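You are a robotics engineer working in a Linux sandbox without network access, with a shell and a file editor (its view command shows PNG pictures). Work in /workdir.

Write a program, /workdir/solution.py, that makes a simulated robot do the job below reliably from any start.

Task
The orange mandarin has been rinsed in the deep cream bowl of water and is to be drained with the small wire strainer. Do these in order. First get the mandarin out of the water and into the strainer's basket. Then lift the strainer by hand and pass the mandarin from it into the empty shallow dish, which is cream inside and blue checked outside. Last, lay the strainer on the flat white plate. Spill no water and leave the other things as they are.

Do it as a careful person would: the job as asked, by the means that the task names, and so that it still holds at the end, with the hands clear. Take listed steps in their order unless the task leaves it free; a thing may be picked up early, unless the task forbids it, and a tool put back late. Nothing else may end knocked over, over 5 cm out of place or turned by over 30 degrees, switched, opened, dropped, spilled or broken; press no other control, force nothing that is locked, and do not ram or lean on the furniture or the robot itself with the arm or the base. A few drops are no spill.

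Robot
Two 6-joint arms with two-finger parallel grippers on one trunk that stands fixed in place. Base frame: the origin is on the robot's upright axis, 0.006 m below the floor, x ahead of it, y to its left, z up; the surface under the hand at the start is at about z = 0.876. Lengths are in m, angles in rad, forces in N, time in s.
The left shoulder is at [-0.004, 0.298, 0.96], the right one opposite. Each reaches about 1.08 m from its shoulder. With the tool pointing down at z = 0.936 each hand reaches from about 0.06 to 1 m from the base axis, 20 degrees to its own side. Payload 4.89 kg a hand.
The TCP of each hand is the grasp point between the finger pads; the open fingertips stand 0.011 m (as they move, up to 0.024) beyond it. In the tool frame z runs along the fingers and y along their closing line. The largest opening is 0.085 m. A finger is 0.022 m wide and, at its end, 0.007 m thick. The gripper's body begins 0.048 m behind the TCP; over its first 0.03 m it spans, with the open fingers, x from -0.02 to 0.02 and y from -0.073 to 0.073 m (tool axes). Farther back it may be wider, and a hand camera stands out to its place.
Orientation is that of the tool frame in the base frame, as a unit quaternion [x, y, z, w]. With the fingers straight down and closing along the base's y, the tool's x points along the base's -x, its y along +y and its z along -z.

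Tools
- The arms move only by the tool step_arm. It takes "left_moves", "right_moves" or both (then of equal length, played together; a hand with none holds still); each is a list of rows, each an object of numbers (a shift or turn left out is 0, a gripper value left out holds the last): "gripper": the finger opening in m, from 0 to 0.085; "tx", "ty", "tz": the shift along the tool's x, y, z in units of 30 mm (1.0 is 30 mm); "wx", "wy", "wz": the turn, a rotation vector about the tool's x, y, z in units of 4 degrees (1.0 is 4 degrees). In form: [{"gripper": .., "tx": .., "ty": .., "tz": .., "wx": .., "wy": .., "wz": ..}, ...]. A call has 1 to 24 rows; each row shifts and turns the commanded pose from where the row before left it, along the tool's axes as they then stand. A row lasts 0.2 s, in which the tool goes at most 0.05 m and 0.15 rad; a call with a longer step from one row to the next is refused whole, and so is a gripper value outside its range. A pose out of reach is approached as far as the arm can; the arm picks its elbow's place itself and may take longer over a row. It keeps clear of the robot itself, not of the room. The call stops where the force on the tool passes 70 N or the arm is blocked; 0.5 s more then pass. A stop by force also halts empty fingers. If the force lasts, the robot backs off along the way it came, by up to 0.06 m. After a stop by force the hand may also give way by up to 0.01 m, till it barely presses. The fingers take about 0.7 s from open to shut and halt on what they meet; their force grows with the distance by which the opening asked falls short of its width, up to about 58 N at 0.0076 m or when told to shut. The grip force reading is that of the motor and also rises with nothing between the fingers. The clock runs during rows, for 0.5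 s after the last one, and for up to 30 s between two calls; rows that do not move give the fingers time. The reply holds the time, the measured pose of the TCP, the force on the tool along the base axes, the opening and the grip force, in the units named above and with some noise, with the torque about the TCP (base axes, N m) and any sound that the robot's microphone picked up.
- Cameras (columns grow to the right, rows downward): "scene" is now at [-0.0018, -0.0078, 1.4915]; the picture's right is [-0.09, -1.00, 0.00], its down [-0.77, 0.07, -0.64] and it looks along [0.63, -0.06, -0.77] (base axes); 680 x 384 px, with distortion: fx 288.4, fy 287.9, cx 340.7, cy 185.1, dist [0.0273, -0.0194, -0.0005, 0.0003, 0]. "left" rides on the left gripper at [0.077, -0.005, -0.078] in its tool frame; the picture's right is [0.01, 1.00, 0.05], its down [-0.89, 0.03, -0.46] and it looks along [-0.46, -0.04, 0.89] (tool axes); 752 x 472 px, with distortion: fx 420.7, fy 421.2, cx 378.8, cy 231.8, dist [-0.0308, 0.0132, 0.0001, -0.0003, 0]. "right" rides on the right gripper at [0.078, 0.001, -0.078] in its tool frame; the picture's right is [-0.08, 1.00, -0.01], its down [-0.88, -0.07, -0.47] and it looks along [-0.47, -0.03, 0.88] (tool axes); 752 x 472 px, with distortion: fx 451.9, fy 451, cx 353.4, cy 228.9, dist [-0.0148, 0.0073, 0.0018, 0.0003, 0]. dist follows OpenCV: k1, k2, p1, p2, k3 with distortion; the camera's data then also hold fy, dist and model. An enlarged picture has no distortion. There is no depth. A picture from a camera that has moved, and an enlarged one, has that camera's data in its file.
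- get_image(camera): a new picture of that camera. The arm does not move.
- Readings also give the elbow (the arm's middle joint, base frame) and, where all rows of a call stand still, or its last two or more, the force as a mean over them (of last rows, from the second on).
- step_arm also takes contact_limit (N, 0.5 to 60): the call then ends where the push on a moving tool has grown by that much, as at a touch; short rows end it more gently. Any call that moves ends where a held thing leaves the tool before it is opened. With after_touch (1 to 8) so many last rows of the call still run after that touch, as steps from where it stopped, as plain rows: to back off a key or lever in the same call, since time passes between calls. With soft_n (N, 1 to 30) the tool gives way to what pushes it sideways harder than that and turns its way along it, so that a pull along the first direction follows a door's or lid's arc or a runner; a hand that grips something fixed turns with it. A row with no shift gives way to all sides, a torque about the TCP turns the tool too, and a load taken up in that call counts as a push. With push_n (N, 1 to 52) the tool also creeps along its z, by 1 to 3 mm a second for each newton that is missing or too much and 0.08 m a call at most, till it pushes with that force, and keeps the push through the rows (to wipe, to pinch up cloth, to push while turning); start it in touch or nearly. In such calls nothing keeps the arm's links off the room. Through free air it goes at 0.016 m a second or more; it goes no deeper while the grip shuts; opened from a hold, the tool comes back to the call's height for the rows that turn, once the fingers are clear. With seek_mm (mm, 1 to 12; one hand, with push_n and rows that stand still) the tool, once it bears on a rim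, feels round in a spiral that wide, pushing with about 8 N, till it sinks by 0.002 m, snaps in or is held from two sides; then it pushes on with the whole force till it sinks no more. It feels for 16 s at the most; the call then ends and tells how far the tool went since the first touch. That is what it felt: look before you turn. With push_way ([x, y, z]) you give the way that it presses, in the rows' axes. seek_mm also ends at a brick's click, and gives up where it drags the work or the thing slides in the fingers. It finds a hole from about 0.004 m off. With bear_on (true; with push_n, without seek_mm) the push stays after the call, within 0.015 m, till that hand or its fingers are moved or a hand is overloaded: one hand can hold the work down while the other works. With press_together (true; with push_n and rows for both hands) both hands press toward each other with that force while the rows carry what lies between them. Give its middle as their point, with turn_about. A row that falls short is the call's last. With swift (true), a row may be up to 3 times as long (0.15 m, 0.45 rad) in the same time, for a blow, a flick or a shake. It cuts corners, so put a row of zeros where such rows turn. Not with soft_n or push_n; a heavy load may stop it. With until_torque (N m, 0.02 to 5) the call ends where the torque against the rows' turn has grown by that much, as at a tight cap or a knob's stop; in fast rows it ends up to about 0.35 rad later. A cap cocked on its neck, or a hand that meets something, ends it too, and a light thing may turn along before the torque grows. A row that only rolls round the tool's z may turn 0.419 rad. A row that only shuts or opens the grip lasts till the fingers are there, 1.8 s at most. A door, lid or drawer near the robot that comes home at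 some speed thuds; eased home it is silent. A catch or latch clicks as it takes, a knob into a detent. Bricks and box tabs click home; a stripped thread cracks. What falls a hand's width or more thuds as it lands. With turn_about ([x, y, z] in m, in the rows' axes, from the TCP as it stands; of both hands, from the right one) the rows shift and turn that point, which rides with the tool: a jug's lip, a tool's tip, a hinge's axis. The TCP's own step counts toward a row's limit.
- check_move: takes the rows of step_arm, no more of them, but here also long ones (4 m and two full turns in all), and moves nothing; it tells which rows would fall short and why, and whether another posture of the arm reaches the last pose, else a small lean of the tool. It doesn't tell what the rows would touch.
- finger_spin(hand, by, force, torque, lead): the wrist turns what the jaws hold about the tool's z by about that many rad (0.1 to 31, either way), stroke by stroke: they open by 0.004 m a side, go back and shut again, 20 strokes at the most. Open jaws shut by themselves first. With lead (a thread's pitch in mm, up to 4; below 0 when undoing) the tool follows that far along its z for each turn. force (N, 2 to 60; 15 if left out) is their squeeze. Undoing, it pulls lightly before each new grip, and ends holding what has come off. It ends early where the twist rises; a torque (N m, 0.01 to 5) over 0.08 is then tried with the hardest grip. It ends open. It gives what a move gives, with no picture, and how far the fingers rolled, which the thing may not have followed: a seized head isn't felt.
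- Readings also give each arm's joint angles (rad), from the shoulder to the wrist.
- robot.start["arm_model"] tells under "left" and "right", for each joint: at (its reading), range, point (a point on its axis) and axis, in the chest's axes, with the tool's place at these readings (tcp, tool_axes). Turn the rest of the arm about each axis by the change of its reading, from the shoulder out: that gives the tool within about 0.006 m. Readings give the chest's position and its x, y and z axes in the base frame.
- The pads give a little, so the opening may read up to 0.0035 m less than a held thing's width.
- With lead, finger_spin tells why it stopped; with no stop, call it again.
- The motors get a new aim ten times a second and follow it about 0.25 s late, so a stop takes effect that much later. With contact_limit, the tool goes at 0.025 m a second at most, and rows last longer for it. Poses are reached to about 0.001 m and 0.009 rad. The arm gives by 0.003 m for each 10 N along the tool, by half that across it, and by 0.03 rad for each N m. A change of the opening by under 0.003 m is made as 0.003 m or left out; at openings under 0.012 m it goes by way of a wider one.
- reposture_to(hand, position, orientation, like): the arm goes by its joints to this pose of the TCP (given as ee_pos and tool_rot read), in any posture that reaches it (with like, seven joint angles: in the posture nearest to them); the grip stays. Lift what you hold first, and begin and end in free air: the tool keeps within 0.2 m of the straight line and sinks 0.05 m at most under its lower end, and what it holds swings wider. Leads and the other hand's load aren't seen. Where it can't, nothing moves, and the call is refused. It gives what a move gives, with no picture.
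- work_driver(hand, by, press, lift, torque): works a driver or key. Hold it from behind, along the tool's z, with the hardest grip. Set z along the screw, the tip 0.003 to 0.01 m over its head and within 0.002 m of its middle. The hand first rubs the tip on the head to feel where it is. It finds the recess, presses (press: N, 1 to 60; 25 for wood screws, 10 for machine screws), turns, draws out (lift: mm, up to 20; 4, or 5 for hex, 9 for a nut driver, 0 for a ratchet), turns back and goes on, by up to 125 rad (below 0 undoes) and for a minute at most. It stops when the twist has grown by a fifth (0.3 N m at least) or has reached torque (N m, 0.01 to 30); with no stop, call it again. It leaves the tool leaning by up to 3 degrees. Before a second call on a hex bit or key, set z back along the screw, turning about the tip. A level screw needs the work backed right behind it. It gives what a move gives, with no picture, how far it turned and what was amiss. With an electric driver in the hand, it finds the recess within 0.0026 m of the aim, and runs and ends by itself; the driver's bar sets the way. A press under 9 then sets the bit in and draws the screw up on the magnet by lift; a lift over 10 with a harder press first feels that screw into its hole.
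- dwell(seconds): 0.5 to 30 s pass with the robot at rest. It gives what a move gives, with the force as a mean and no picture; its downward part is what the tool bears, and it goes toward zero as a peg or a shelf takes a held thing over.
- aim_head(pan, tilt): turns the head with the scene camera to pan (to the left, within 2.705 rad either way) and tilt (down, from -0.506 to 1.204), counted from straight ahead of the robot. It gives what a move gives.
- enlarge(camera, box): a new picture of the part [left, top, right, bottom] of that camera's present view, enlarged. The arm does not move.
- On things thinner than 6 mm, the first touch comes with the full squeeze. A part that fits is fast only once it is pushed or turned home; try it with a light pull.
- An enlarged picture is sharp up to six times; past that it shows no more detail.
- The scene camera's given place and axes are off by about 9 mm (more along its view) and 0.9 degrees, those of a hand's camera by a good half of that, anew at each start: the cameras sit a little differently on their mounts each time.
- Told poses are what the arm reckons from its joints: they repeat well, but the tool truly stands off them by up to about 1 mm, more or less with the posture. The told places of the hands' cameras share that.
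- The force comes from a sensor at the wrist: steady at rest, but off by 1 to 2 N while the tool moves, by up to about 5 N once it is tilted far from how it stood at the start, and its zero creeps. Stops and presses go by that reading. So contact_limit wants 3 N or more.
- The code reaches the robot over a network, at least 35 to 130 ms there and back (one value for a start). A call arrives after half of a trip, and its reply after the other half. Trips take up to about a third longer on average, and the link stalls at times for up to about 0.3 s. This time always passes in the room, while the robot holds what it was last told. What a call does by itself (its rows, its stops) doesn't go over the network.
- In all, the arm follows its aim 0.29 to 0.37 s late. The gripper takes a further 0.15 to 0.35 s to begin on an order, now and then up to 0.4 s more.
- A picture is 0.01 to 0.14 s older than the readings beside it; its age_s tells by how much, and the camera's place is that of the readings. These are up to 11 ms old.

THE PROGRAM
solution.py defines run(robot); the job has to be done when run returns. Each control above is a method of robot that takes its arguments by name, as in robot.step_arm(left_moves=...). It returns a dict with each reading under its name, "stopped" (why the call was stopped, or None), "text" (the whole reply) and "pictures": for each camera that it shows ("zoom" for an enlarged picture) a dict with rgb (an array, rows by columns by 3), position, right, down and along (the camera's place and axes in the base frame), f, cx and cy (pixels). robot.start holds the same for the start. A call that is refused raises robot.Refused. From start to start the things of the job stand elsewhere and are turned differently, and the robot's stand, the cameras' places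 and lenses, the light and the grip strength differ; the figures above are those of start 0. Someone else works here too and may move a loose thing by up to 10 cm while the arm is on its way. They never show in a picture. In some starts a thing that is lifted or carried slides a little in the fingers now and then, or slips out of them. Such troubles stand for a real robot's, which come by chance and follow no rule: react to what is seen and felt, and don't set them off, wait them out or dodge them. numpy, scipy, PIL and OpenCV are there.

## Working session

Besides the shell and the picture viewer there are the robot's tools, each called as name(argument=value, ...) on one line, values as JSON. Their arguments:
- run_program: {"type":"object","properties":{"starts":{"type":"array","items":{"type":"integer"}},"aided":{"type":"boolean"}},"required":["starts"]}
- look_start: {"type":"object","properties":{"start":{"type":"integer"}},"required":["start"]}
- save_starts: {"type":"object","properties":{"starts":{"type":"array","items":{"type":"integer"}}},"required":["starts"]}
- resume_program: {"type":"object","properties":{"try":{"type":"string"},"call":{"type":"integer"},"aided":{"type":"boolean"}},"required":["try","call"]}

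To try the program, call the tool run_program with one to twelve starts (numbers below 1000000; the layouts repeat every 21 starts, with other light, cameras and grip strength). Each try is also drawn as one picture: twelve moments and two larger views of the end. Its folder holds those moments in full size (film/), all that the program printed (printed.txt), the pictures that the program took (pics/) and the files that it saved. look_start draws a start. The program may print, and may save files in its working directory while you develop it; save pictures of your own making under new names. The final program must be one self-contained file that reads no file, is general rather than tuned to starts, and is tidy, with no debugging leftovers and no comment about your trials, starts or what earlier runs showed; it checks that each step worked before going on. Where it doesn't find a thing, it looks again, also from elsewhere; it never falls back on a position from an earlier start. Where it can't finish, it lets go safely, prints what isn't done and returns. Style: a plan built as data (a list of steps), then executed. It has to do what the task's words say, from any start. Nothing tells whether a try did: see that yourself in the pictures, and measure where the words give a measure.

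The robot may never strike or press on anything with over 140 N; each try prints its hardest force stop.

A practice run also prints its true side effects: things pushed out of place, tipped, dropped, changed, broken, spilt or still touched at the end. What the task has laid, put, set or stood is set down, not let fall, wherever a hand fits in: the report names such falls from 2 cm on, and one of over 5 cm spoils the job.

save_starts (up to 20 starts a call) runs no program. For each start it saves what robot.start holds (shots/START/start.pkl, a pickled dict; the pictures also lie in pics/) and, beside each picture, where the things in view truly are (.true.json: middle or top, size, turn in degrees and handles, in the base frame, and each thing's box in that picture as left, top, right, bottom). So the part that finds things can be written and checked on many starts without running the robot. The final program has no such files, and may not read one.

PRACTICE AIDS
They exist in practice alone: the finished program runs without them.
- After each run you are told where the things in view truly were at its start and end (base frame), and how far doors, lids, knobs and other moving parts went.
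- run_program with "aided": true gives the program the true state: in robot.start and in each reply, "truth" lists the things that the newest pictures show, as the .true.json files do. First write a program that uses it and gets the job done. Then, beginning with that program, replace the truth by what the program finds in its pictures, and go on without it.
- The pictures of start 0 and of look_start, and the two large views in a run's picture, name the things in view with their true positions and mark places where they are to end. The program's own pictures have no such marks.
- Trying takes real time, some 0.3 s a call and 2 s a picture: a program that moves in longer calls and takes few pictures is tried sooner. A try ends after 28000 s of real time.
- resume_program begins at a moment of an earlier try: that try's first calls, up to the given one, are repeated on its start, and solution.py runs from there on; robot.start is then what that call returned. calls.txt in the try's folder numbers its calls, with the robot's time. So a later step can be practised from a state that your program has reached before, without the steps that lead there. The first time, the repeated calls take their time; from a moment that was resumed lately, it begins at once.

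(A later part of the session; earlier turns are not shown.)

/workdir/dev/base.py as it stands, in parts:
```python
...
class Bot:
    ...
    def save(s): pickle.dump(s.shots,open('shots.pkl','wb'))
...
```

run_program(starts=[2011,2012,2013,2014,2015,2016,2017,2018,2019,2020])

```text
start 2011: the program ran to its end; ended at 208 s after 119 calls; force stops 0; side effects: none; picture: runs/066_start2011/film.png
truly, at the start (base frame, m): mandarin middle [0.494, 0.267, 0.895], turned -77.0 degrees; tea strainer middle [0.566, -0.207, 0.887], turned 128.0 degrees; checked dish middle [0.565, 0.003, 0.879], turned 162.0 degrees; side plate middle [0.808, 0.325, 0.874], turned -88.0 degrees; cereal bowl middle [0.494, 0.267, 0.898], turned -77.0 degrees; tea bag middle [0.681, 0.24, 0.867]; tea bag middle [0.678, 0.305, 0.867]; enamel mug middle [0.738, 0.095, 0.904], turned -147.0 degrees; enamel mug middle [0.711, -0.04, 0.904], turned -85.0 degrees; sugar bowl lid middle [0.874, 0.154, 0.939], turned -108.0 degrees
truly, at the end (base frame, m): mandarin middle [0.535, 0.016, 0.891], turned -62.0 degrees; tea strainer middle [0.809, 0.33, 0.898], turned -74.0 degrees; checked dish middle [0.554, 0.007, 0.879], turned 164.0 degrees; side plate middle [0.808, 0.325, 0.874], turned -88.0 degrees; cereal bowl middle [0.494, 0.267, 0.898], turned -77.0 degrees
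truly, parts that move: utensil drawer slides from 0 (shut) to 360 (open) mm: 0 at the start, 0 to 0 on the way, 0 at the end; dial turns from 0 (shut) to 355 (open) degrees: 0 at the start, 0 to 0 on the way, 0 at the end; linen drawer slides from 0 (shut) to 360 (open) mm: 0 at the start, 0 to 0 on the way, 0 at the end; water pump switch turns from 0 (shut) to 48 (open) degrees: 48 at the start, 48 to 48 on the way, 48 at the end; fridge switch turns from 0 (shut) to 48 (open) degrees: 48 at the start, 48 to 48 on the way, 48 at the end; aisle light switch turns from 0 (shut) to 48 (open) degrees: -0 at the start, -0 to -0 on the way, -0 at the end; washing-up liquid pump slides from 0 (shut) to 13 (open) mm: -0 at the start, -0 to -0 on the way, -0 at the end
step: get ready
step: find the mandarin
step: feel the height of the counter
step: find the other things
step: take the mandarin
step: set the mandarin in the basket
step: lift the strainer
step: tip the mandarin into the dish
step: take the strainer in a hand that reaches the plate
step: lay the strainer on the plate
step: withdraw the hands
Done.

start 2012: the program ran to its end; ended at 212 s after 120 calls; force stops 0; side effects: none; picture: runs/066_start2012/film.png
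truly, at the start (base frame, m): mandarin middle [0.458, 0.098, 0.892], turned -84.0 degrees; tea strainer middle [0.507, -0.33, 0.884], turned 169.0 degrees; checked dish middle [0.423, -0.081, 0.876], turned -21.0 degrees; side plate middle [0.8, 0.267, 0.871], turned -61.0 degrees; cereal bowl middle [0.458, 0.098, 0.895], turned -84.0 degrees; milk pan middle [0.738, -0.482, 0.908], turned 94.0 degrees; main switch middle [0.86, -0.483, 0.93], turned to 48.0 degrees (shut 0.0, open 48.0); enamel mug middle [0.606, -0.064, 0.901], turned -154.0 degrees; water pump switch middle [0.855, -0.529, 0.93], turned to 48.0 degrees (shut 0.0, open 48.0); enamel mug middle [0.603, -0.197, 0.901], turned 177.0 degrees; kettle lid middle [0.91, -0.348, 0.974], turned 55.0 degrees; tea bag middle [0.648, 0.054, 0.864]; sponge middle [0.586, -0.609, 0.877]; stove kettle middle [0.902, -0.359, 0.953], turned 55.0 degrees; tea bag middle [0.658, 0.119, 0.864]; aisle light switch middle [0.84, -0.665, 0.92], turned to -0.0 degrees (shut 0.0, open 48.0)
truly, at the end (base frame, m): mandarin middle [0.397, -0.093, 0.888], turned -14.0 degrees; tea strainer middle [0.798, 0.274, 0.895], turned -75.0 degrees; checked dish middle [0.418, -0.082, 0.876], turned -22.0 degrees; side plate middle [0.8, 0.267, 0.871], turned -60.0 degrees; sponge middle [0.586, -0.609, 0.877]; draining board middle [0.493, -0.808, 0.866], turned -96.0 degrees; dial middle [0.712, 0.487, 0.909], turned to 0.0 degrees (shut 0.0, open 355.0)
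truly, parts that move: main switch turns from 0 (shut) to 48 (open) degrees: 48 at the start, 48 to 48 on the way, 48 at the end; water pump switch turns from 0 (shut) to 48 (open) degrees: 48 at the start, 48 to 48 on the way, 48 at the end; aisle light switch turns from 0 (shut) to 48 (open) degrees: -0 at the start, -0 to -0 on the way, -0 at the end; linen drawer slides from 0 (shut) to 360 (open) mm: 0 at the start, 0 to 0 on the way, 0 at the end; dial turns from 0 (shut) to 355 (open) degrees: 0 at the start, 0 to 0 on the way, 0 at the end; utensil drawer slides from 0 (shut) to 360 (open) mm: 0 at the start, 0 to 0 on the way, 0 at the end; fridge switch turns from 0 (shut) to 48 (open) degrees: 48 at the start, 48 to 48 on the way, 48 at the end; bench light switch turns from 0 (shut) to 48 (open) degrees: 48 at the start, 48 to 48 on the way, 48 at the end
step: get ready
step: find the mandarin
step: feel the height of the counter
step: find the other things
step: take the mandarin
step: set the mandarin in the basket
step: lift the strainer
step: tip the mandarin into the dish
step: take the strainer in a hand that reaches the plate
step: lay the strainer on the plate
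step: withdraw the hands
Done.

start 2013: the program ran to its end; ended at 234 s after 125 calls; force stops 0; side effects: none; picture: runs/066_start2013/film.png
truly, at the start (base frame, m): mandarin middle [0.466, 0.254, 0.903], turned -93.0 degrees; tea strainer middle [0.501, -0.156, 0.895], turned 96.0 degrees; checked dish middle [0.521, 0.063, 0.887], turned -77.0 degrees; side plate middle [0.784, 0.353, 0.882], turned -100.0 degrees; cereal bowl middle [0.466, 0.254, 0.906], turned -93.0 degrees; tea bag middle [0.651, 0.235, 0.875]; enamel mug middle [0.665, 0.125, 0.912], turned -166.0 degrees; tea bag middle [0.647, 0.3, 0.875]; enamel mug middle [0.72, -0.024, 0.912], turned -124.0 degrees; sugar bowl lid middle [0.886, 0.181, 0.952], turned -100.0 degrees
truly, at the end (base frame, m): mandarin middle [0.518, 0.051, 0.899], turned -80.0 degrees; tea strainer middle [0.784, 0.359, 0.906], turned -106.0 degrees; checked dish middle [0.522, 0.064, 0.887], turned -77.0 degrees; side plate middle [0.784, 0.352, 0.882], turned -100.0 degrees; cereal bowl middle [0.466, 0.254, 0.906], turned -93.0 degrees; dial middle [0.649, 0.692, 0.92], turned to 0.0 degrees (shut 0.0, open 355.0)
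truly, parts that move: dial turns from 0 (shut) to 355 (open) degrees: 0 at the start, 0 to 0 on the way, 0 at the end; utensil drawer slides from 0 (shut) to 360 (open) mm: 0 at the start, 0 to 0 on the way, 0 at the end; linen drawer slides from 0 (shut) to 360 (open) mm: 0 at the start, 0 to 0 on the way, 0 at the end; main switch turns from 0 (shut) to 48 (open) degrees: 48 at the start, 48 to 48 on the way, 48 at the end; washing-up liquid pump slides from 0 (shut) to 13 (open) mm: -0 at the start, -0 to -0 on the way, -0 at the end; spray bottle trigger turns from 0 (shut) to 20 (open) degrees: -0 at the start, -0 to -0 on the way, -0 at the end
step: get ready
step: find the mandarin
step: feel the height of the counter
step: find the other things
step: take the mandarin
step: set the mandarin in the basket
Setback: stopped in row 13 (left hand): the held thing left the tool; the commanded pose is now the measured one
step: set the mandarin in the basket
step: lift the strainer
step: tip the mandarin into the dish
step: take the strainer in a hand that reaches the plate
step: lay the strainer on the plate
step: withdraw the hands
Done.

start 2014: the program ran to its end; ended at 234 s after 124 calls; force stops 0; side effects: none; picture: runs/066_start2014/film.png
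truly, at the start (base frame, m): mandarin middle [0.449, 0.269, 0.903], turned -102.0 degrees; tea strainer middle [0.381, -0.136, 0.896], turned 74.0 degrees; checked dish middle [0.454, 0.067, 0.887], turned 17.0 degrees; side plate middle [0.726, 0.503, 0.882], turned -174.0 degrees; cereal bowl middle [0.449, 0.269, 0.906], turned -102.0 degrees; tea bag middle [0.613, 0.237, 0.875]; tea bag middle [0.613, 0.302, 0.875]; enamel mug middle [0.662, 0.157, 0.912], turned 180.0 degrees; sugar bowl lid middle [0.788, 0.126, 0.944], turned -45.0 degrees; enamel mug middle [0.723, -0.014, 0.912], turned -81.0 degrees; sugar bowl middle [0.788, 0.126, 0.903], turned -45.0 degrees
truly, at the end (base frame, m): mandarin middle [0.444, 0.065, 0.899], turned -2.0 degrees; tea strainer middle [0.725, 0.512, 0.906], turned -91.0 degrees; checked dish middle [0.453, 0.064, 0.887], turned 18.0 degrees; side plate middle [0.726, 0.503, 0.882], turned -174.0 degrees; cereal bowl middle [0.449, 0.269, 0.906], turned -102.0 degrees; draining board middle [0.6, -0.64, 0.877], turned -87.0 degrees; tea bag middle [0.613, 0.302, 0.875]; dial middle [0.63, 0.704, 0.92], turned to 0.0 degrees (shut 0.0, open 355.0)
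truly, parts that move: dial turns from 0 (shut) to 355 (open) degrees: 0 at the start, 0 to 0 on the way, 0 at the end; linen drawer slides from 0 (shut) to 360 (open) mm: 0 at the start, 0 to 0 on the way, 0 at the end; main switch turns from 0 (shut) to 48 (open) degrees: 48 at the start, 48 to 48 on the way, 48 at the end; water pump switch turns from 0 (shut) to 48 (open) degrees: 48 at the start, 48 to 48 on the way, 48 at the end; fridge switch turns from 0 (shut) to 48 (open) degrees: 48 at the start, 48 to 48 on the way, 48 at the end; bench light switch turns from 0 (shut) to 48 (open) degrees: 48 at the start, 48 to 48 on the way, 48 at the end; utensil drawer slides from 0 (shut) to 360 (open) mm: 0 at the start, 0 to 0 on the way, 0 at the end; washing-up liquid pump slides from 0 (shut) to 13 (open) mm: -0 at the start, -0 to -0 on the way, -0 at the end
step: get ready
step: find the mandarin
step: feel the height of the counter
step: find the other things
step: take the mandarin
step: set the mandarin in the basket
step: lift the strainer
step: tip the mandarin into the dish
step: take the strainer in a hand that reaches the plate
step: lay the strainer on the plate
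step: withdraw the hands
Done.

start 2015: the program ran to its end; ended at 228 s after 129 calls; force stops 0; side effects: none; picture: runs/066_start2015/film.png
truly, at the start (base frame, m): mandarin middle [0.492, 0.194, 0.9], turned -107.0 degrees; tea strainer middle [0.431, -0.297, 0.892], turned 45.0 degrees; checked dish middle [0.526, -0.021, 0.884], turned -153.0 degrees; side plate middle [0.824, 0.281, 0.879], turned 50.0 degrees; milk pan middle [0.681, -0.4, 0.917], turned 42.0 degrees; cereal bowl middle [0.492, 0.194, 0.903], turned -107.0 degrees; sponge middle [0.653, -0.453, 0.885]; tea bag middle [0.668, 0.168, 0.872]; tea bag middle [0.674, 0.233, 0.872]; enamel mug middle [0.654, -0.076, 0.909], turned -144.0 degrees; kettle lid middle [0.883, -0.194, 0.982], turned 135.0 degrees; enamel mug middle [0.753, 0.071, 0.909], turned 134.0 degrees; main switch middle [0.915, -0.355, 0.938], turned to 48.0 degrees (shut 0.0, open 48.0); water pump switch middle [0.913, -0.4, 0.938], turned to 48.0 degrees (shut 0.0, open 48.0); stove kettle middle [0.892, -0.204, 0.961], turned 135.0 degrees; fridge switch middle [0.91, -0.446, 0.938], turned to 48.0 degrees (shut 0.0, open 48.0)
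truly, at the end (base frame, m): mandarin middle [0.517, -0.029, 0.896], turned 178.0 degrees; tea strainer middle [0.821, 0.288, 0.903], turned -75.0 degrees; checked dish middle [0.528, -0.019, 0.884], turned -153.0 degrees; side plate middle [0.824, 0.281, 0.879], turned 50.0 degrees; draining board middle [0.569, -0.703, 0.874], turned -92.0 degrees; cereal bowl middle [0.492, 0.194, 0.903], turned -107.0 degrees
truly, parts that move: main switch turns from 0 (shut) to 48 (open) degrees: 48 at the start, 48 to 48 on the way, 48 at the end; water pump switch turns from 0 (shut) to 48 (open) degrees: 48 at the start, 48 to 48 on the way, 48 at the end; fridge switch turns from 0 (shut) to 48 (open) degrees: 48 at the start, 48 to 48 on the way, 48 at the end; linen drawer slides from 0 (shut) to 360 (open) mm: 0 at the start, 0 to 0 on the way, 0 at the end; bench light switch turns from 0 (shut) to 48 (open) degrees: 48 at the start, 48 to 48 on the way, 48 at the end; aisle light switch turns from 0 (shut) to 48 (open) degrees: -0 at the start, -0 to -0 on the way, -0 at the end; utensil drawer slides from 0 (shut) to 360 (open) mm: 0 at the start, 0 to 0 on the way, 0 at the end; dial turns from 0 (shut) to 355 (open) degrees: 0 at the start, 0 to 0 on the way, 0 at the end
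step: get ready
step: find the mandarin
step: feel the height of the counter
step: find the other things
step: take the mandarin
step: set the mandarin in the basket
step: lift the strainer
step: tip the mandarin into the dish
step: take the strainer in a hand that reaches the plate
step: lay the strainer on the plate
step: withdraw the hands
Done.

start 2016: the program ran to its end; ended at 207 s after 115 calls; force stops 0; side effects: none; picture: runs/066_start2016/film.png
truly, at the start (base frame, m): mandarin middle [0.522, 0.158, 0.907], turned -112.0 degrees; tea strainer middle [0.492, -0.244, 0.9], turned 100.0 degrees; checked dish middle [0.45, 0.006, 0.891], turned 119.0 degrees; side plate middle [0.886, 0.233, 0.886], turned -120.0 degrees; cereal bowl middle [0.522, 0.158, 0.91], turned -112.0 degrees; tea bag middle [0.703, 0.132, 0.879]; enamel mug middle [0.669, 0.006, 0.916], turned 168.0 degrees; tea bag middle [0.713, 0.196, 0.879]; enamel mug middle [0.68, -0.112, 0.916], turned -172.0 degrees; sponge middle [0.639, -0.531, 0.892]
truly, at the end (base frame, m): mandarin middle [0.428, 0.0, 0.903], turned -25.0 degrees; tea strainer middle [0.883, 0.239, 0.91], turned -44.0 degrees; checked dish middle [0.447, 0.004, 0.891], turned 119.0 degrees; side plate middle [0.886, 0.233, 0.886], turned -120.0 degrees; draining board middle [0.545, -0.73, 0.881], turned -96.0 degrees; sponge middle [0.639, -0.531, 0.892]
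truly, parts that move: utensil drawer slides from 0 (shut) to 360 (open) mm: 0 at the start, 0 to 0 on the way, 0 at the end; dial turns from 0 (shut) to 355 (open) degrees: 0 at the start, 0 to 0 on the way, 0 at the end; linen drawer slides from 0 (shut) to 360 (open) mm: 0 at the start, 0 to 0 on the way, 0 at the end; washing-up liquid pump slides from 0 (shut) to 13 (open) mm: -0 at the start, -0 to -0 on the way, -0 at the end
step: get ready
step: find the mandarin
step: feel the height of the counter
step: find the other things
step: take the mandarin
step: set the mandarin in the basket
step: lift the strainer
step: tip the mandarin into the dish
step: take the strainer in a hand that reaches the plate
step: lay the strainer on the plate
step: withdraw the hands
Done.

start 2017: the program ran to its end; ended at 210 s after 123 calls; force stops 0; side effects: none; picture: runs/066_start2017/film.png
truly, at the start (base frame, m): mandarin middle [0.454, 0.226, 0.897], turned -73.0 degrees; tea strainer middle [0.408, -0.219, 0.889], turned 106.0 degrees; checked dish middle [0.405, 0.035, 0.881], turned 99.0 degrees; side plate middle [0.791, 0.32, 0.876], turned 114.0 degrees; cereal bowl middle [0.454, 0.226, 0.9], turned -73.0 degrees; tea bag middle [0.641, 0.266, 0.869]; tea bag middle [0.637, 0.201, 0.869]; enamel mug middle [0.672, 0.115, 0.906], turned 134.0 degrees; enamel mug middle [0.705, -0.099, 0.906], turned -125.0 degrees; milk pan middle [0.69, -0.419, 0.911], turned 30.0 degrees; sugar bowl lid middle [0.796, 0.106, 0.94], turned -133.0 degrees; sugar bowl middle [0.796, 0.106, 0.897], turned -133.0 degrees; sponge middle [0.645, -0.489, 0.883]; linen drawer middle [0.491, -0.234, 0.736], slid to 0.0 (shut 0.0, open 0.36); utensil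 drawer middle [0.505, 0.441, 0.736], slid to 0.0 (shut 0.0, open 0.36)
truly, at the end (base frame, m): mandarin middle [0.392, 0.019, 0.893], turned -55.0 degrees; tea strainer middle [0.795, 0.327, 0.9], turned -105.0 degrees; checked dish middle [0.406, 0.036, 0.881], turned 98.0 degrees; side plate middle [0.791, 0.319, 0.876], turned 114.0 degrees; draining board middle [0.559, -0.672, 0.871], turned -91.0 degrees; cereal bowl middle [0.454, 0.226, 0.9], turned -73.0 degrees; sponge middle [0.645, -0.489, 0.883]
truly, parts that move: linen drawer slides from 0 (shut) to 360 (open) mm: 0 at the start, 0 to 0 on the way, 0 at the end; utensil drawer slides from 0 (shut) to 360 (open) mm: 0 at the start, 0 to 0 on the way, 0 at the end; dial turns from 0 (shut) to 355 (open) degrees: 0 at the start, 0 to 0 on the way, 0 at the end; washing-up liquid pump slides from 0 (shut) to 13 (open) mm: -0 at the start, -0 to -0 on the way, -0 at the end
step: get ready
step: find the mandarin
step: feel the height of the counter
step: find the other things
step: take the mandarin
step: set the mandarin in the basket
step: lift the strainer
step: tip the mandarin into the dish
step: take the strainer in a hand that reaches the plate
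step: lay the strainer on the plate
step: withdraw the hands
Done.

start 2018: the program ran to its end; ended at 196 s after 114 calls; force stops 0; side effects: none; picture: runs/066_start2018/film.png
truly, at the start (base frame, m): mandarin middle [0.533, 0.228, 0.9], turned -91.0 degrees; tea strainer middle [0.57, -0.173, 0.892], turned 39.0 degrees; checked dish middle [0.442, 0.05, 0.884], turned 17.0 degrees; side plate middle [0.793, 0.434, 0.879], turned -40.0 degrees; cereal bowl middle [0.533, 0.228, 0.903], turned -91.0 degrees; tea bag middle [0.699, 0.283, 0.872]; tea bag middle [0.697, 0.218, 0.872]; enamel mug middle [0.671, 0.124, 0.909], turned 163.0 degrees; milk pan middle [0.799, -0.314, 0.916], turned 39.0 degrees; sponge middle [0.711, -0.445, 0.907]; dial middle [0.723, 0.646, 0.916], turned to 0.0 degrees (shut 0.0, open 355.0); utensil drawer middle [0.556, 0.453, 0.739], slid to 0.0 (shut 0.0, open 0.36); sugar bowl lid middle [0.879, 0.15, 0.95], turned -93.0 degrees; kitchen timer middle [0.723, 0.646, 0.886], turned -108.0 degrees
truly, at the end (base frame, m): mandarin middle [0.421, 0.075, 0.896], turned 65.0 degrees; tea strainer middle [0.79, 0.441, 0.903], turned -59.0 degrees; checked dish middle [0.438, 0.06, 0.884], turned 18.0 degrees; side plate middle [0.793, 0.434, 0.879], turned -40.0 degrees; cereal bowl middle [0.533, 0.228, 0.903], turned -91.0 degrees; draining board middle [0.654, -0.657, 0.874], turned -89.0 degrees
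truly, parts that move: dial turns from 0 (shut) to 355 (open) degrees: 0 at the start, 0 to 0 on the way, 0 at the end; utensil drawer slides from 0 (shut) to 360 (open) mm: 0 at the start, 0 to 0 on the way, 0 at the end; linen drawer slides from 0 (shut) to 360 (open) mm: 0 at the start, 0 to 0 on the way, 0 at the end; washing-up liquid pump slides from 0 (shut) to 13 (open) mm: -0 at the start, -0 to -0 on the way, -0 at the end; spray bottle trigger turns from 0 (shut) to 20 (open) degrees: -0 at the start, -0 to -0 on the way, -0 at the end
step: get ready
step: find the mandarin
step: feel the height of the counter
step: find the other things
step: take the mandarin
step: set the mandarin in the basket
step: lift the strainer
step: tip the mandarin into the dish
Setback: stopped in row 5 (left hand): the held thing left the tool; the commanded pose is now the measured one
Setback: the strainer is no longer in the hand
step: lift the strainer
step: tip the mandarin into the dish
step: take the strainer in a hand that reaches the plate
step: lay the strainer on the plate
step: withdraw the hands
Done.

start 2019: the program ran to its end; ended at 232 s after 137 calls; force stops 0; side effects: none; picture: runs/066_start2019/film.png
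truly, at the start (base frame, m): mandarin middle [0.457, 0.22, 0.906], turned -83.0 degrees; tea strainer middle [0.532, -0.269, 0.899], turned -171.0 degrees; checked dish middle [0.5, -0.066, 0.89], turned 22.0 degrees; side plate middle [0.676, 0.406, 0.885], turned 159.0 degrees; cereal bowl middle [0.457, 0.22, 0.909], turned -83.0 degrees; enamel mug middle [0.71, -0.06, 0.915], turned -169.0 degrees; enamel mug middle [0.664, 0.078, 0.915], turned 143.0 degrees; sponge middle [0.61, -0.455, 0.891]; tea bag middle [0.642, 0.181, 0.878]; milk pan middle [0.796, -0.359, 0.924], turned 46.0 degrees; tea bag middle [0.646, 0.246, 0.878]; linen drawer middle [0.498, -0.254, 0.746], slid to 0.0 (shut 0.0, open 0.36)
truly, at the end (base frame, m): mandarin middle [0.485, -0.072, 0.902], turned 3.0 degrees; tea strainer middle [0.674, 0.41, 0.909], turned -76.0 degrees; checked dish middle [0.502, -0.067, 0.89], turned 24.0 degrees; side plate middle [0.676, 0.406, 0.885], turned 159.0 degrees; draining board middle [0.569, -0.692, 0.88], turned -90.0 degrees; cereal bowl middle [0.457, 0.22, 0.909], turned -83.0 degrees; sponge middle [0.61, -0.455, 0.891]
truly, parts that move: linen drawer slides from 0 (shut) to 360 (open) mm: 0 at the start, 0 to 0 on the way, 0 at the end; dial turns from 0 (shut) to 355 (open) degrees: 0 at the start, 0 to 0 on the way, 0 at the end; utensil drawer slides from 0 (shut) to 360 (open) mm: 0 at the start, 0 to 0 on the way, 0 at the end; water pump switch turns from 0 (shut) to 48 (open) degrees: 48 at the start, 48 to 48 on the way, 48 at the end; aisle light switch turns from 0 (shut) to 48 (open) degrees: -0 at the start, -0 to -0 on the way, -0 at the end; spray bottle trigger turns from 0 (shut) to 20 (open) degrees: -0 at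 the start, -0 to -0 on the way, -0 at the end
step: get ready
step: find the mandarin
step: feel the height of the counter
step: find the other things
step: take the mandarin
step: set the mandarin in the basket
step: lift the strainer
step: tip the mandarin into the dish
step: take the strainer in a hand that reaches the plate
step: lay the strainer on the plate
step: withdraw the hands
Done.

start 2020: the program ran to its end; ended at 221 s after 136 calls; force stops 0; side effects: none; picture: runs/066_start2020/film.png
truly, at the start (base frame, m): mandarin middle [0.493, 0.228, 0.9], turned -97.0 degrees; tea strainer middle [0.455, -0.2, 0.893], turned 156.0 degrees; checked dish middle [0.415, 0.047, 0.885], turned 176.0 degrees; side plate middle [0.781, 0.357, 0.879], turned 150.0 degrees; cereal bowl middle [0.493, 0.228, 0.903], turned -97.0 degrees; tea bag middle [0.645, 0.291, 0.872]; tea bag middle [0.644, 0.226, 0.872]; enamel mug middle [0.679, 0.134, 0.909], turned -174.0 degrees; sponge middle [0.647, -0.431, 0.886]; milk pan middle [0.735, -0.305, 0.916], turned 133.0 degrees; enamel mug middle [0.671, -0.027, 0.909], turned -131.0 degrees; sugar bowl lid middle [0.875, 0.133, 0.941], turned -68.0 degrees; sugar bowl middle [0.875, 0.133, 0.9], turned -68.0 degrees; utensil drawer middle [0.498, 0.458, 0.74], slid to 0.0 (shut 0.0, open 0.36); lid middle [0.998, 0.32, 1.079], turned -119.0 degrees; linen drawer middle [0.526, -0.217, 0.74], slid to 0.0 (shut 0.0, open 0.36)
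truly, at the end (base frame, m): mandarin middle [0.398, 0.039, 0.897], turned -12.0 degrees; tea strainer middle [0.783, 0.362, 0.903], turned -104.0 degrees; checked dish middle [0.416, 0.049, 0.885], turned 174.0 degrees; side plate middle [0.781, 0.357, 0.879], turned 150.0 degrees; cereal bowl middle [0.493, 0.228, 0.903], turned -97.0 degrees; draining board middle [0.621, -0.65, 0.874], turned -87.0 degrees; dial middle [0.623, 0.694, 0.917], turned to 0.0 degrees (shut 0.0, open 355.0)
truly, parts that move: utensil drawer slides from 0 (shut) to 360 (open) mm: 0 at the start, 0 to 0 on the way, 0 at the end; linen drawer slides from 0 (shut) to 360 (open) mm: 0 at the start, 0 to 0 on the way, 0 at the end; dial turns from 0 (shut) to 355 (open) degrees: 0 at the start, 0 to 0 on the way, 0 at the end; washing-up liquid pump slides from 0 (shut) to 13 (open) mm: -0 at the start, -0 to -0 on the way, -0 at the end; spray bottle trigger turns from 0 (shut) to 20 (open) degrees: -0 at the start, -0 to -0 on the way, -0 at the end
step: get ready
step: find the mandarin
step: feel the height of the counter
step: find the other things
step: take the mandarin
step: set the mandarin in the basket
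step: lift the strainer
step: tip the mandarin into the dish
step: take the strainer in a hand that reaches the plate
step: lay the strainer on the plate
step: withdraw the hands
Done.
```

```bash
cd /workdir; sed -n 40,66p runs/066_start2013/calls.txt | tr '\n' ';'; echo; ls runs/066_start2013/pics | grep png | tr '\n' ' '
```

```text
40 62.6 s step_arm;41 64.0 s step_arm;42 65.1 s dwell;43 68.5 s step_arm;44 68.6 s get_image;45 71.8 s step_arm;46 74.0 s step_arm;47 74.1 s get_image;48 77.6 s step_arm;49 77.7 s get_image;50 80.4 s step_arm;51 80.5 s get_image;52 84.8 s step_arm;53 86.3 s step_arm;54 87.7 s step_arm;55 89.9 s step_arm;56 91.7 s step_arm;57 93.7 s step_arm;58 93.8 s get_image;59 98.7 s step_arm;60 102.5 s step_arm;61 102.6 s get_image;62 104.5 s step_arm;63 108.5 s step_arm;64 108.6 s get_image;65 112.1 s step_arm;66 112.2 s get_image;
000_left.png 000_right.png 000_scene.png 001_left.png 002_right.png 007_left.png 011_right.png 012_scene.png 013_zoom.png 022_left.png 025_scene.png 026_zoom.png 027_scene.png 028_zoom.png 029_scene.png 030_zoom.png 031_scene.png 032_zoom.png 033_zoom.png 034_zoom.png 035_zoom.png 038_right.png 043_left.png 046_left.png 054_left.png 058_left.png 060_left.png 063_left.png 072_left.png 076_right.png 080_right.png 083_right.png 088_right.png 092_right.png 094_right.png 096_right.png 097_right.png 100_right.png 111_right.png 112_right.png 113_right.png 116_right.png 127_left.png 130_left.png 133_left.png 137_left.png 141_left.png 150_left.png 153_scene.png 154_zoom.png 
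```

View /workdir/runs/066_start2018/film.png

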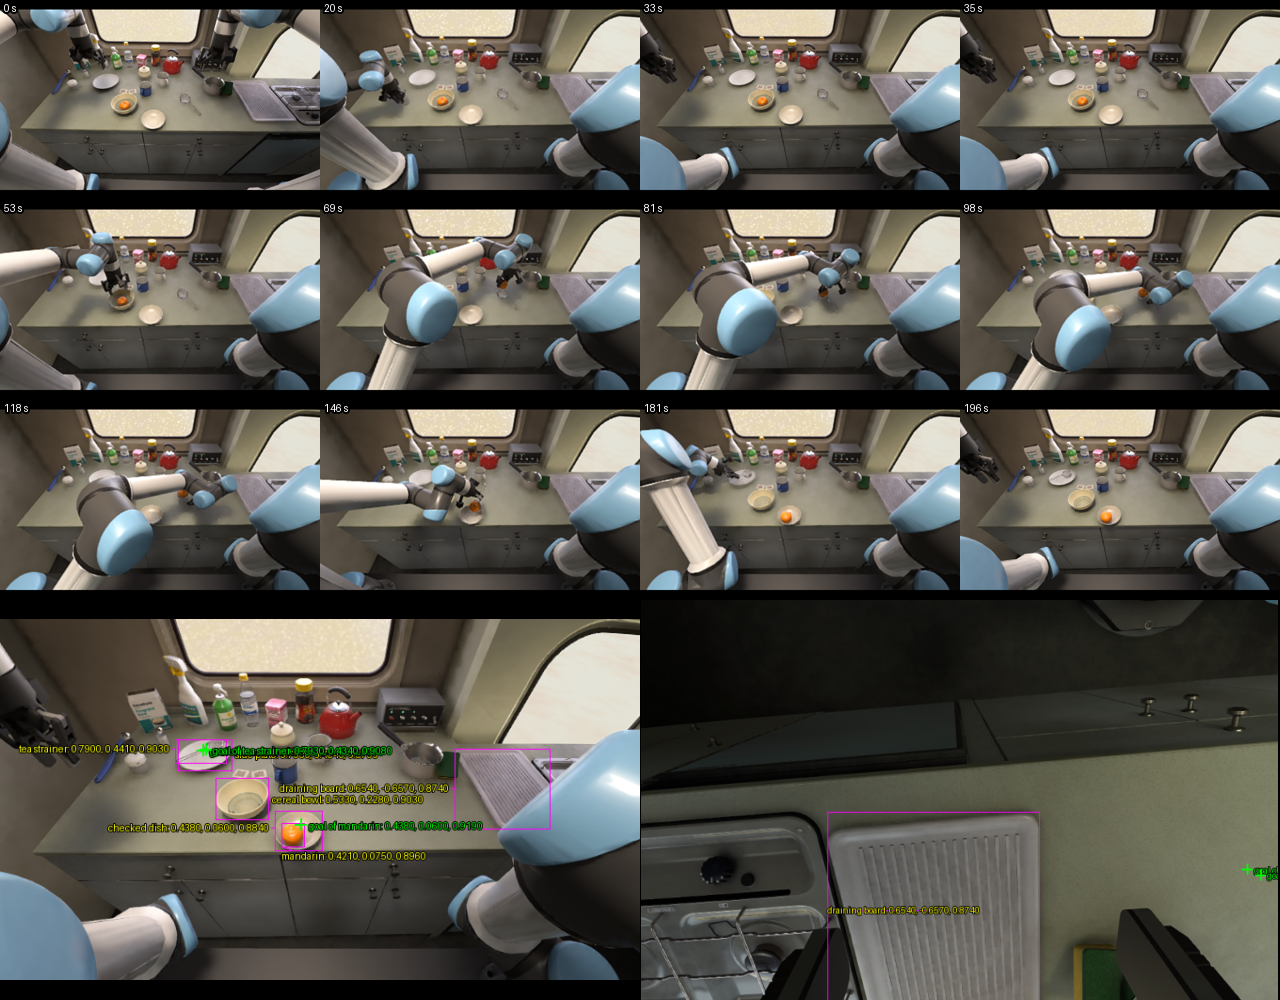

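```bash
cd /workdir/runs/066_start2013/pics; python3 -c "
from PIL import Image
m=Image.new('RGB',(1128,472))
for i,n in enumerate(['046','054','058','060','063','072']):
    m.paste(Image.open(n+'_left.png').resize((376,236)),(376*(i%3),236*(i//3)))
m.save('/tmp/m.png')"
```

```text
(no output)
```

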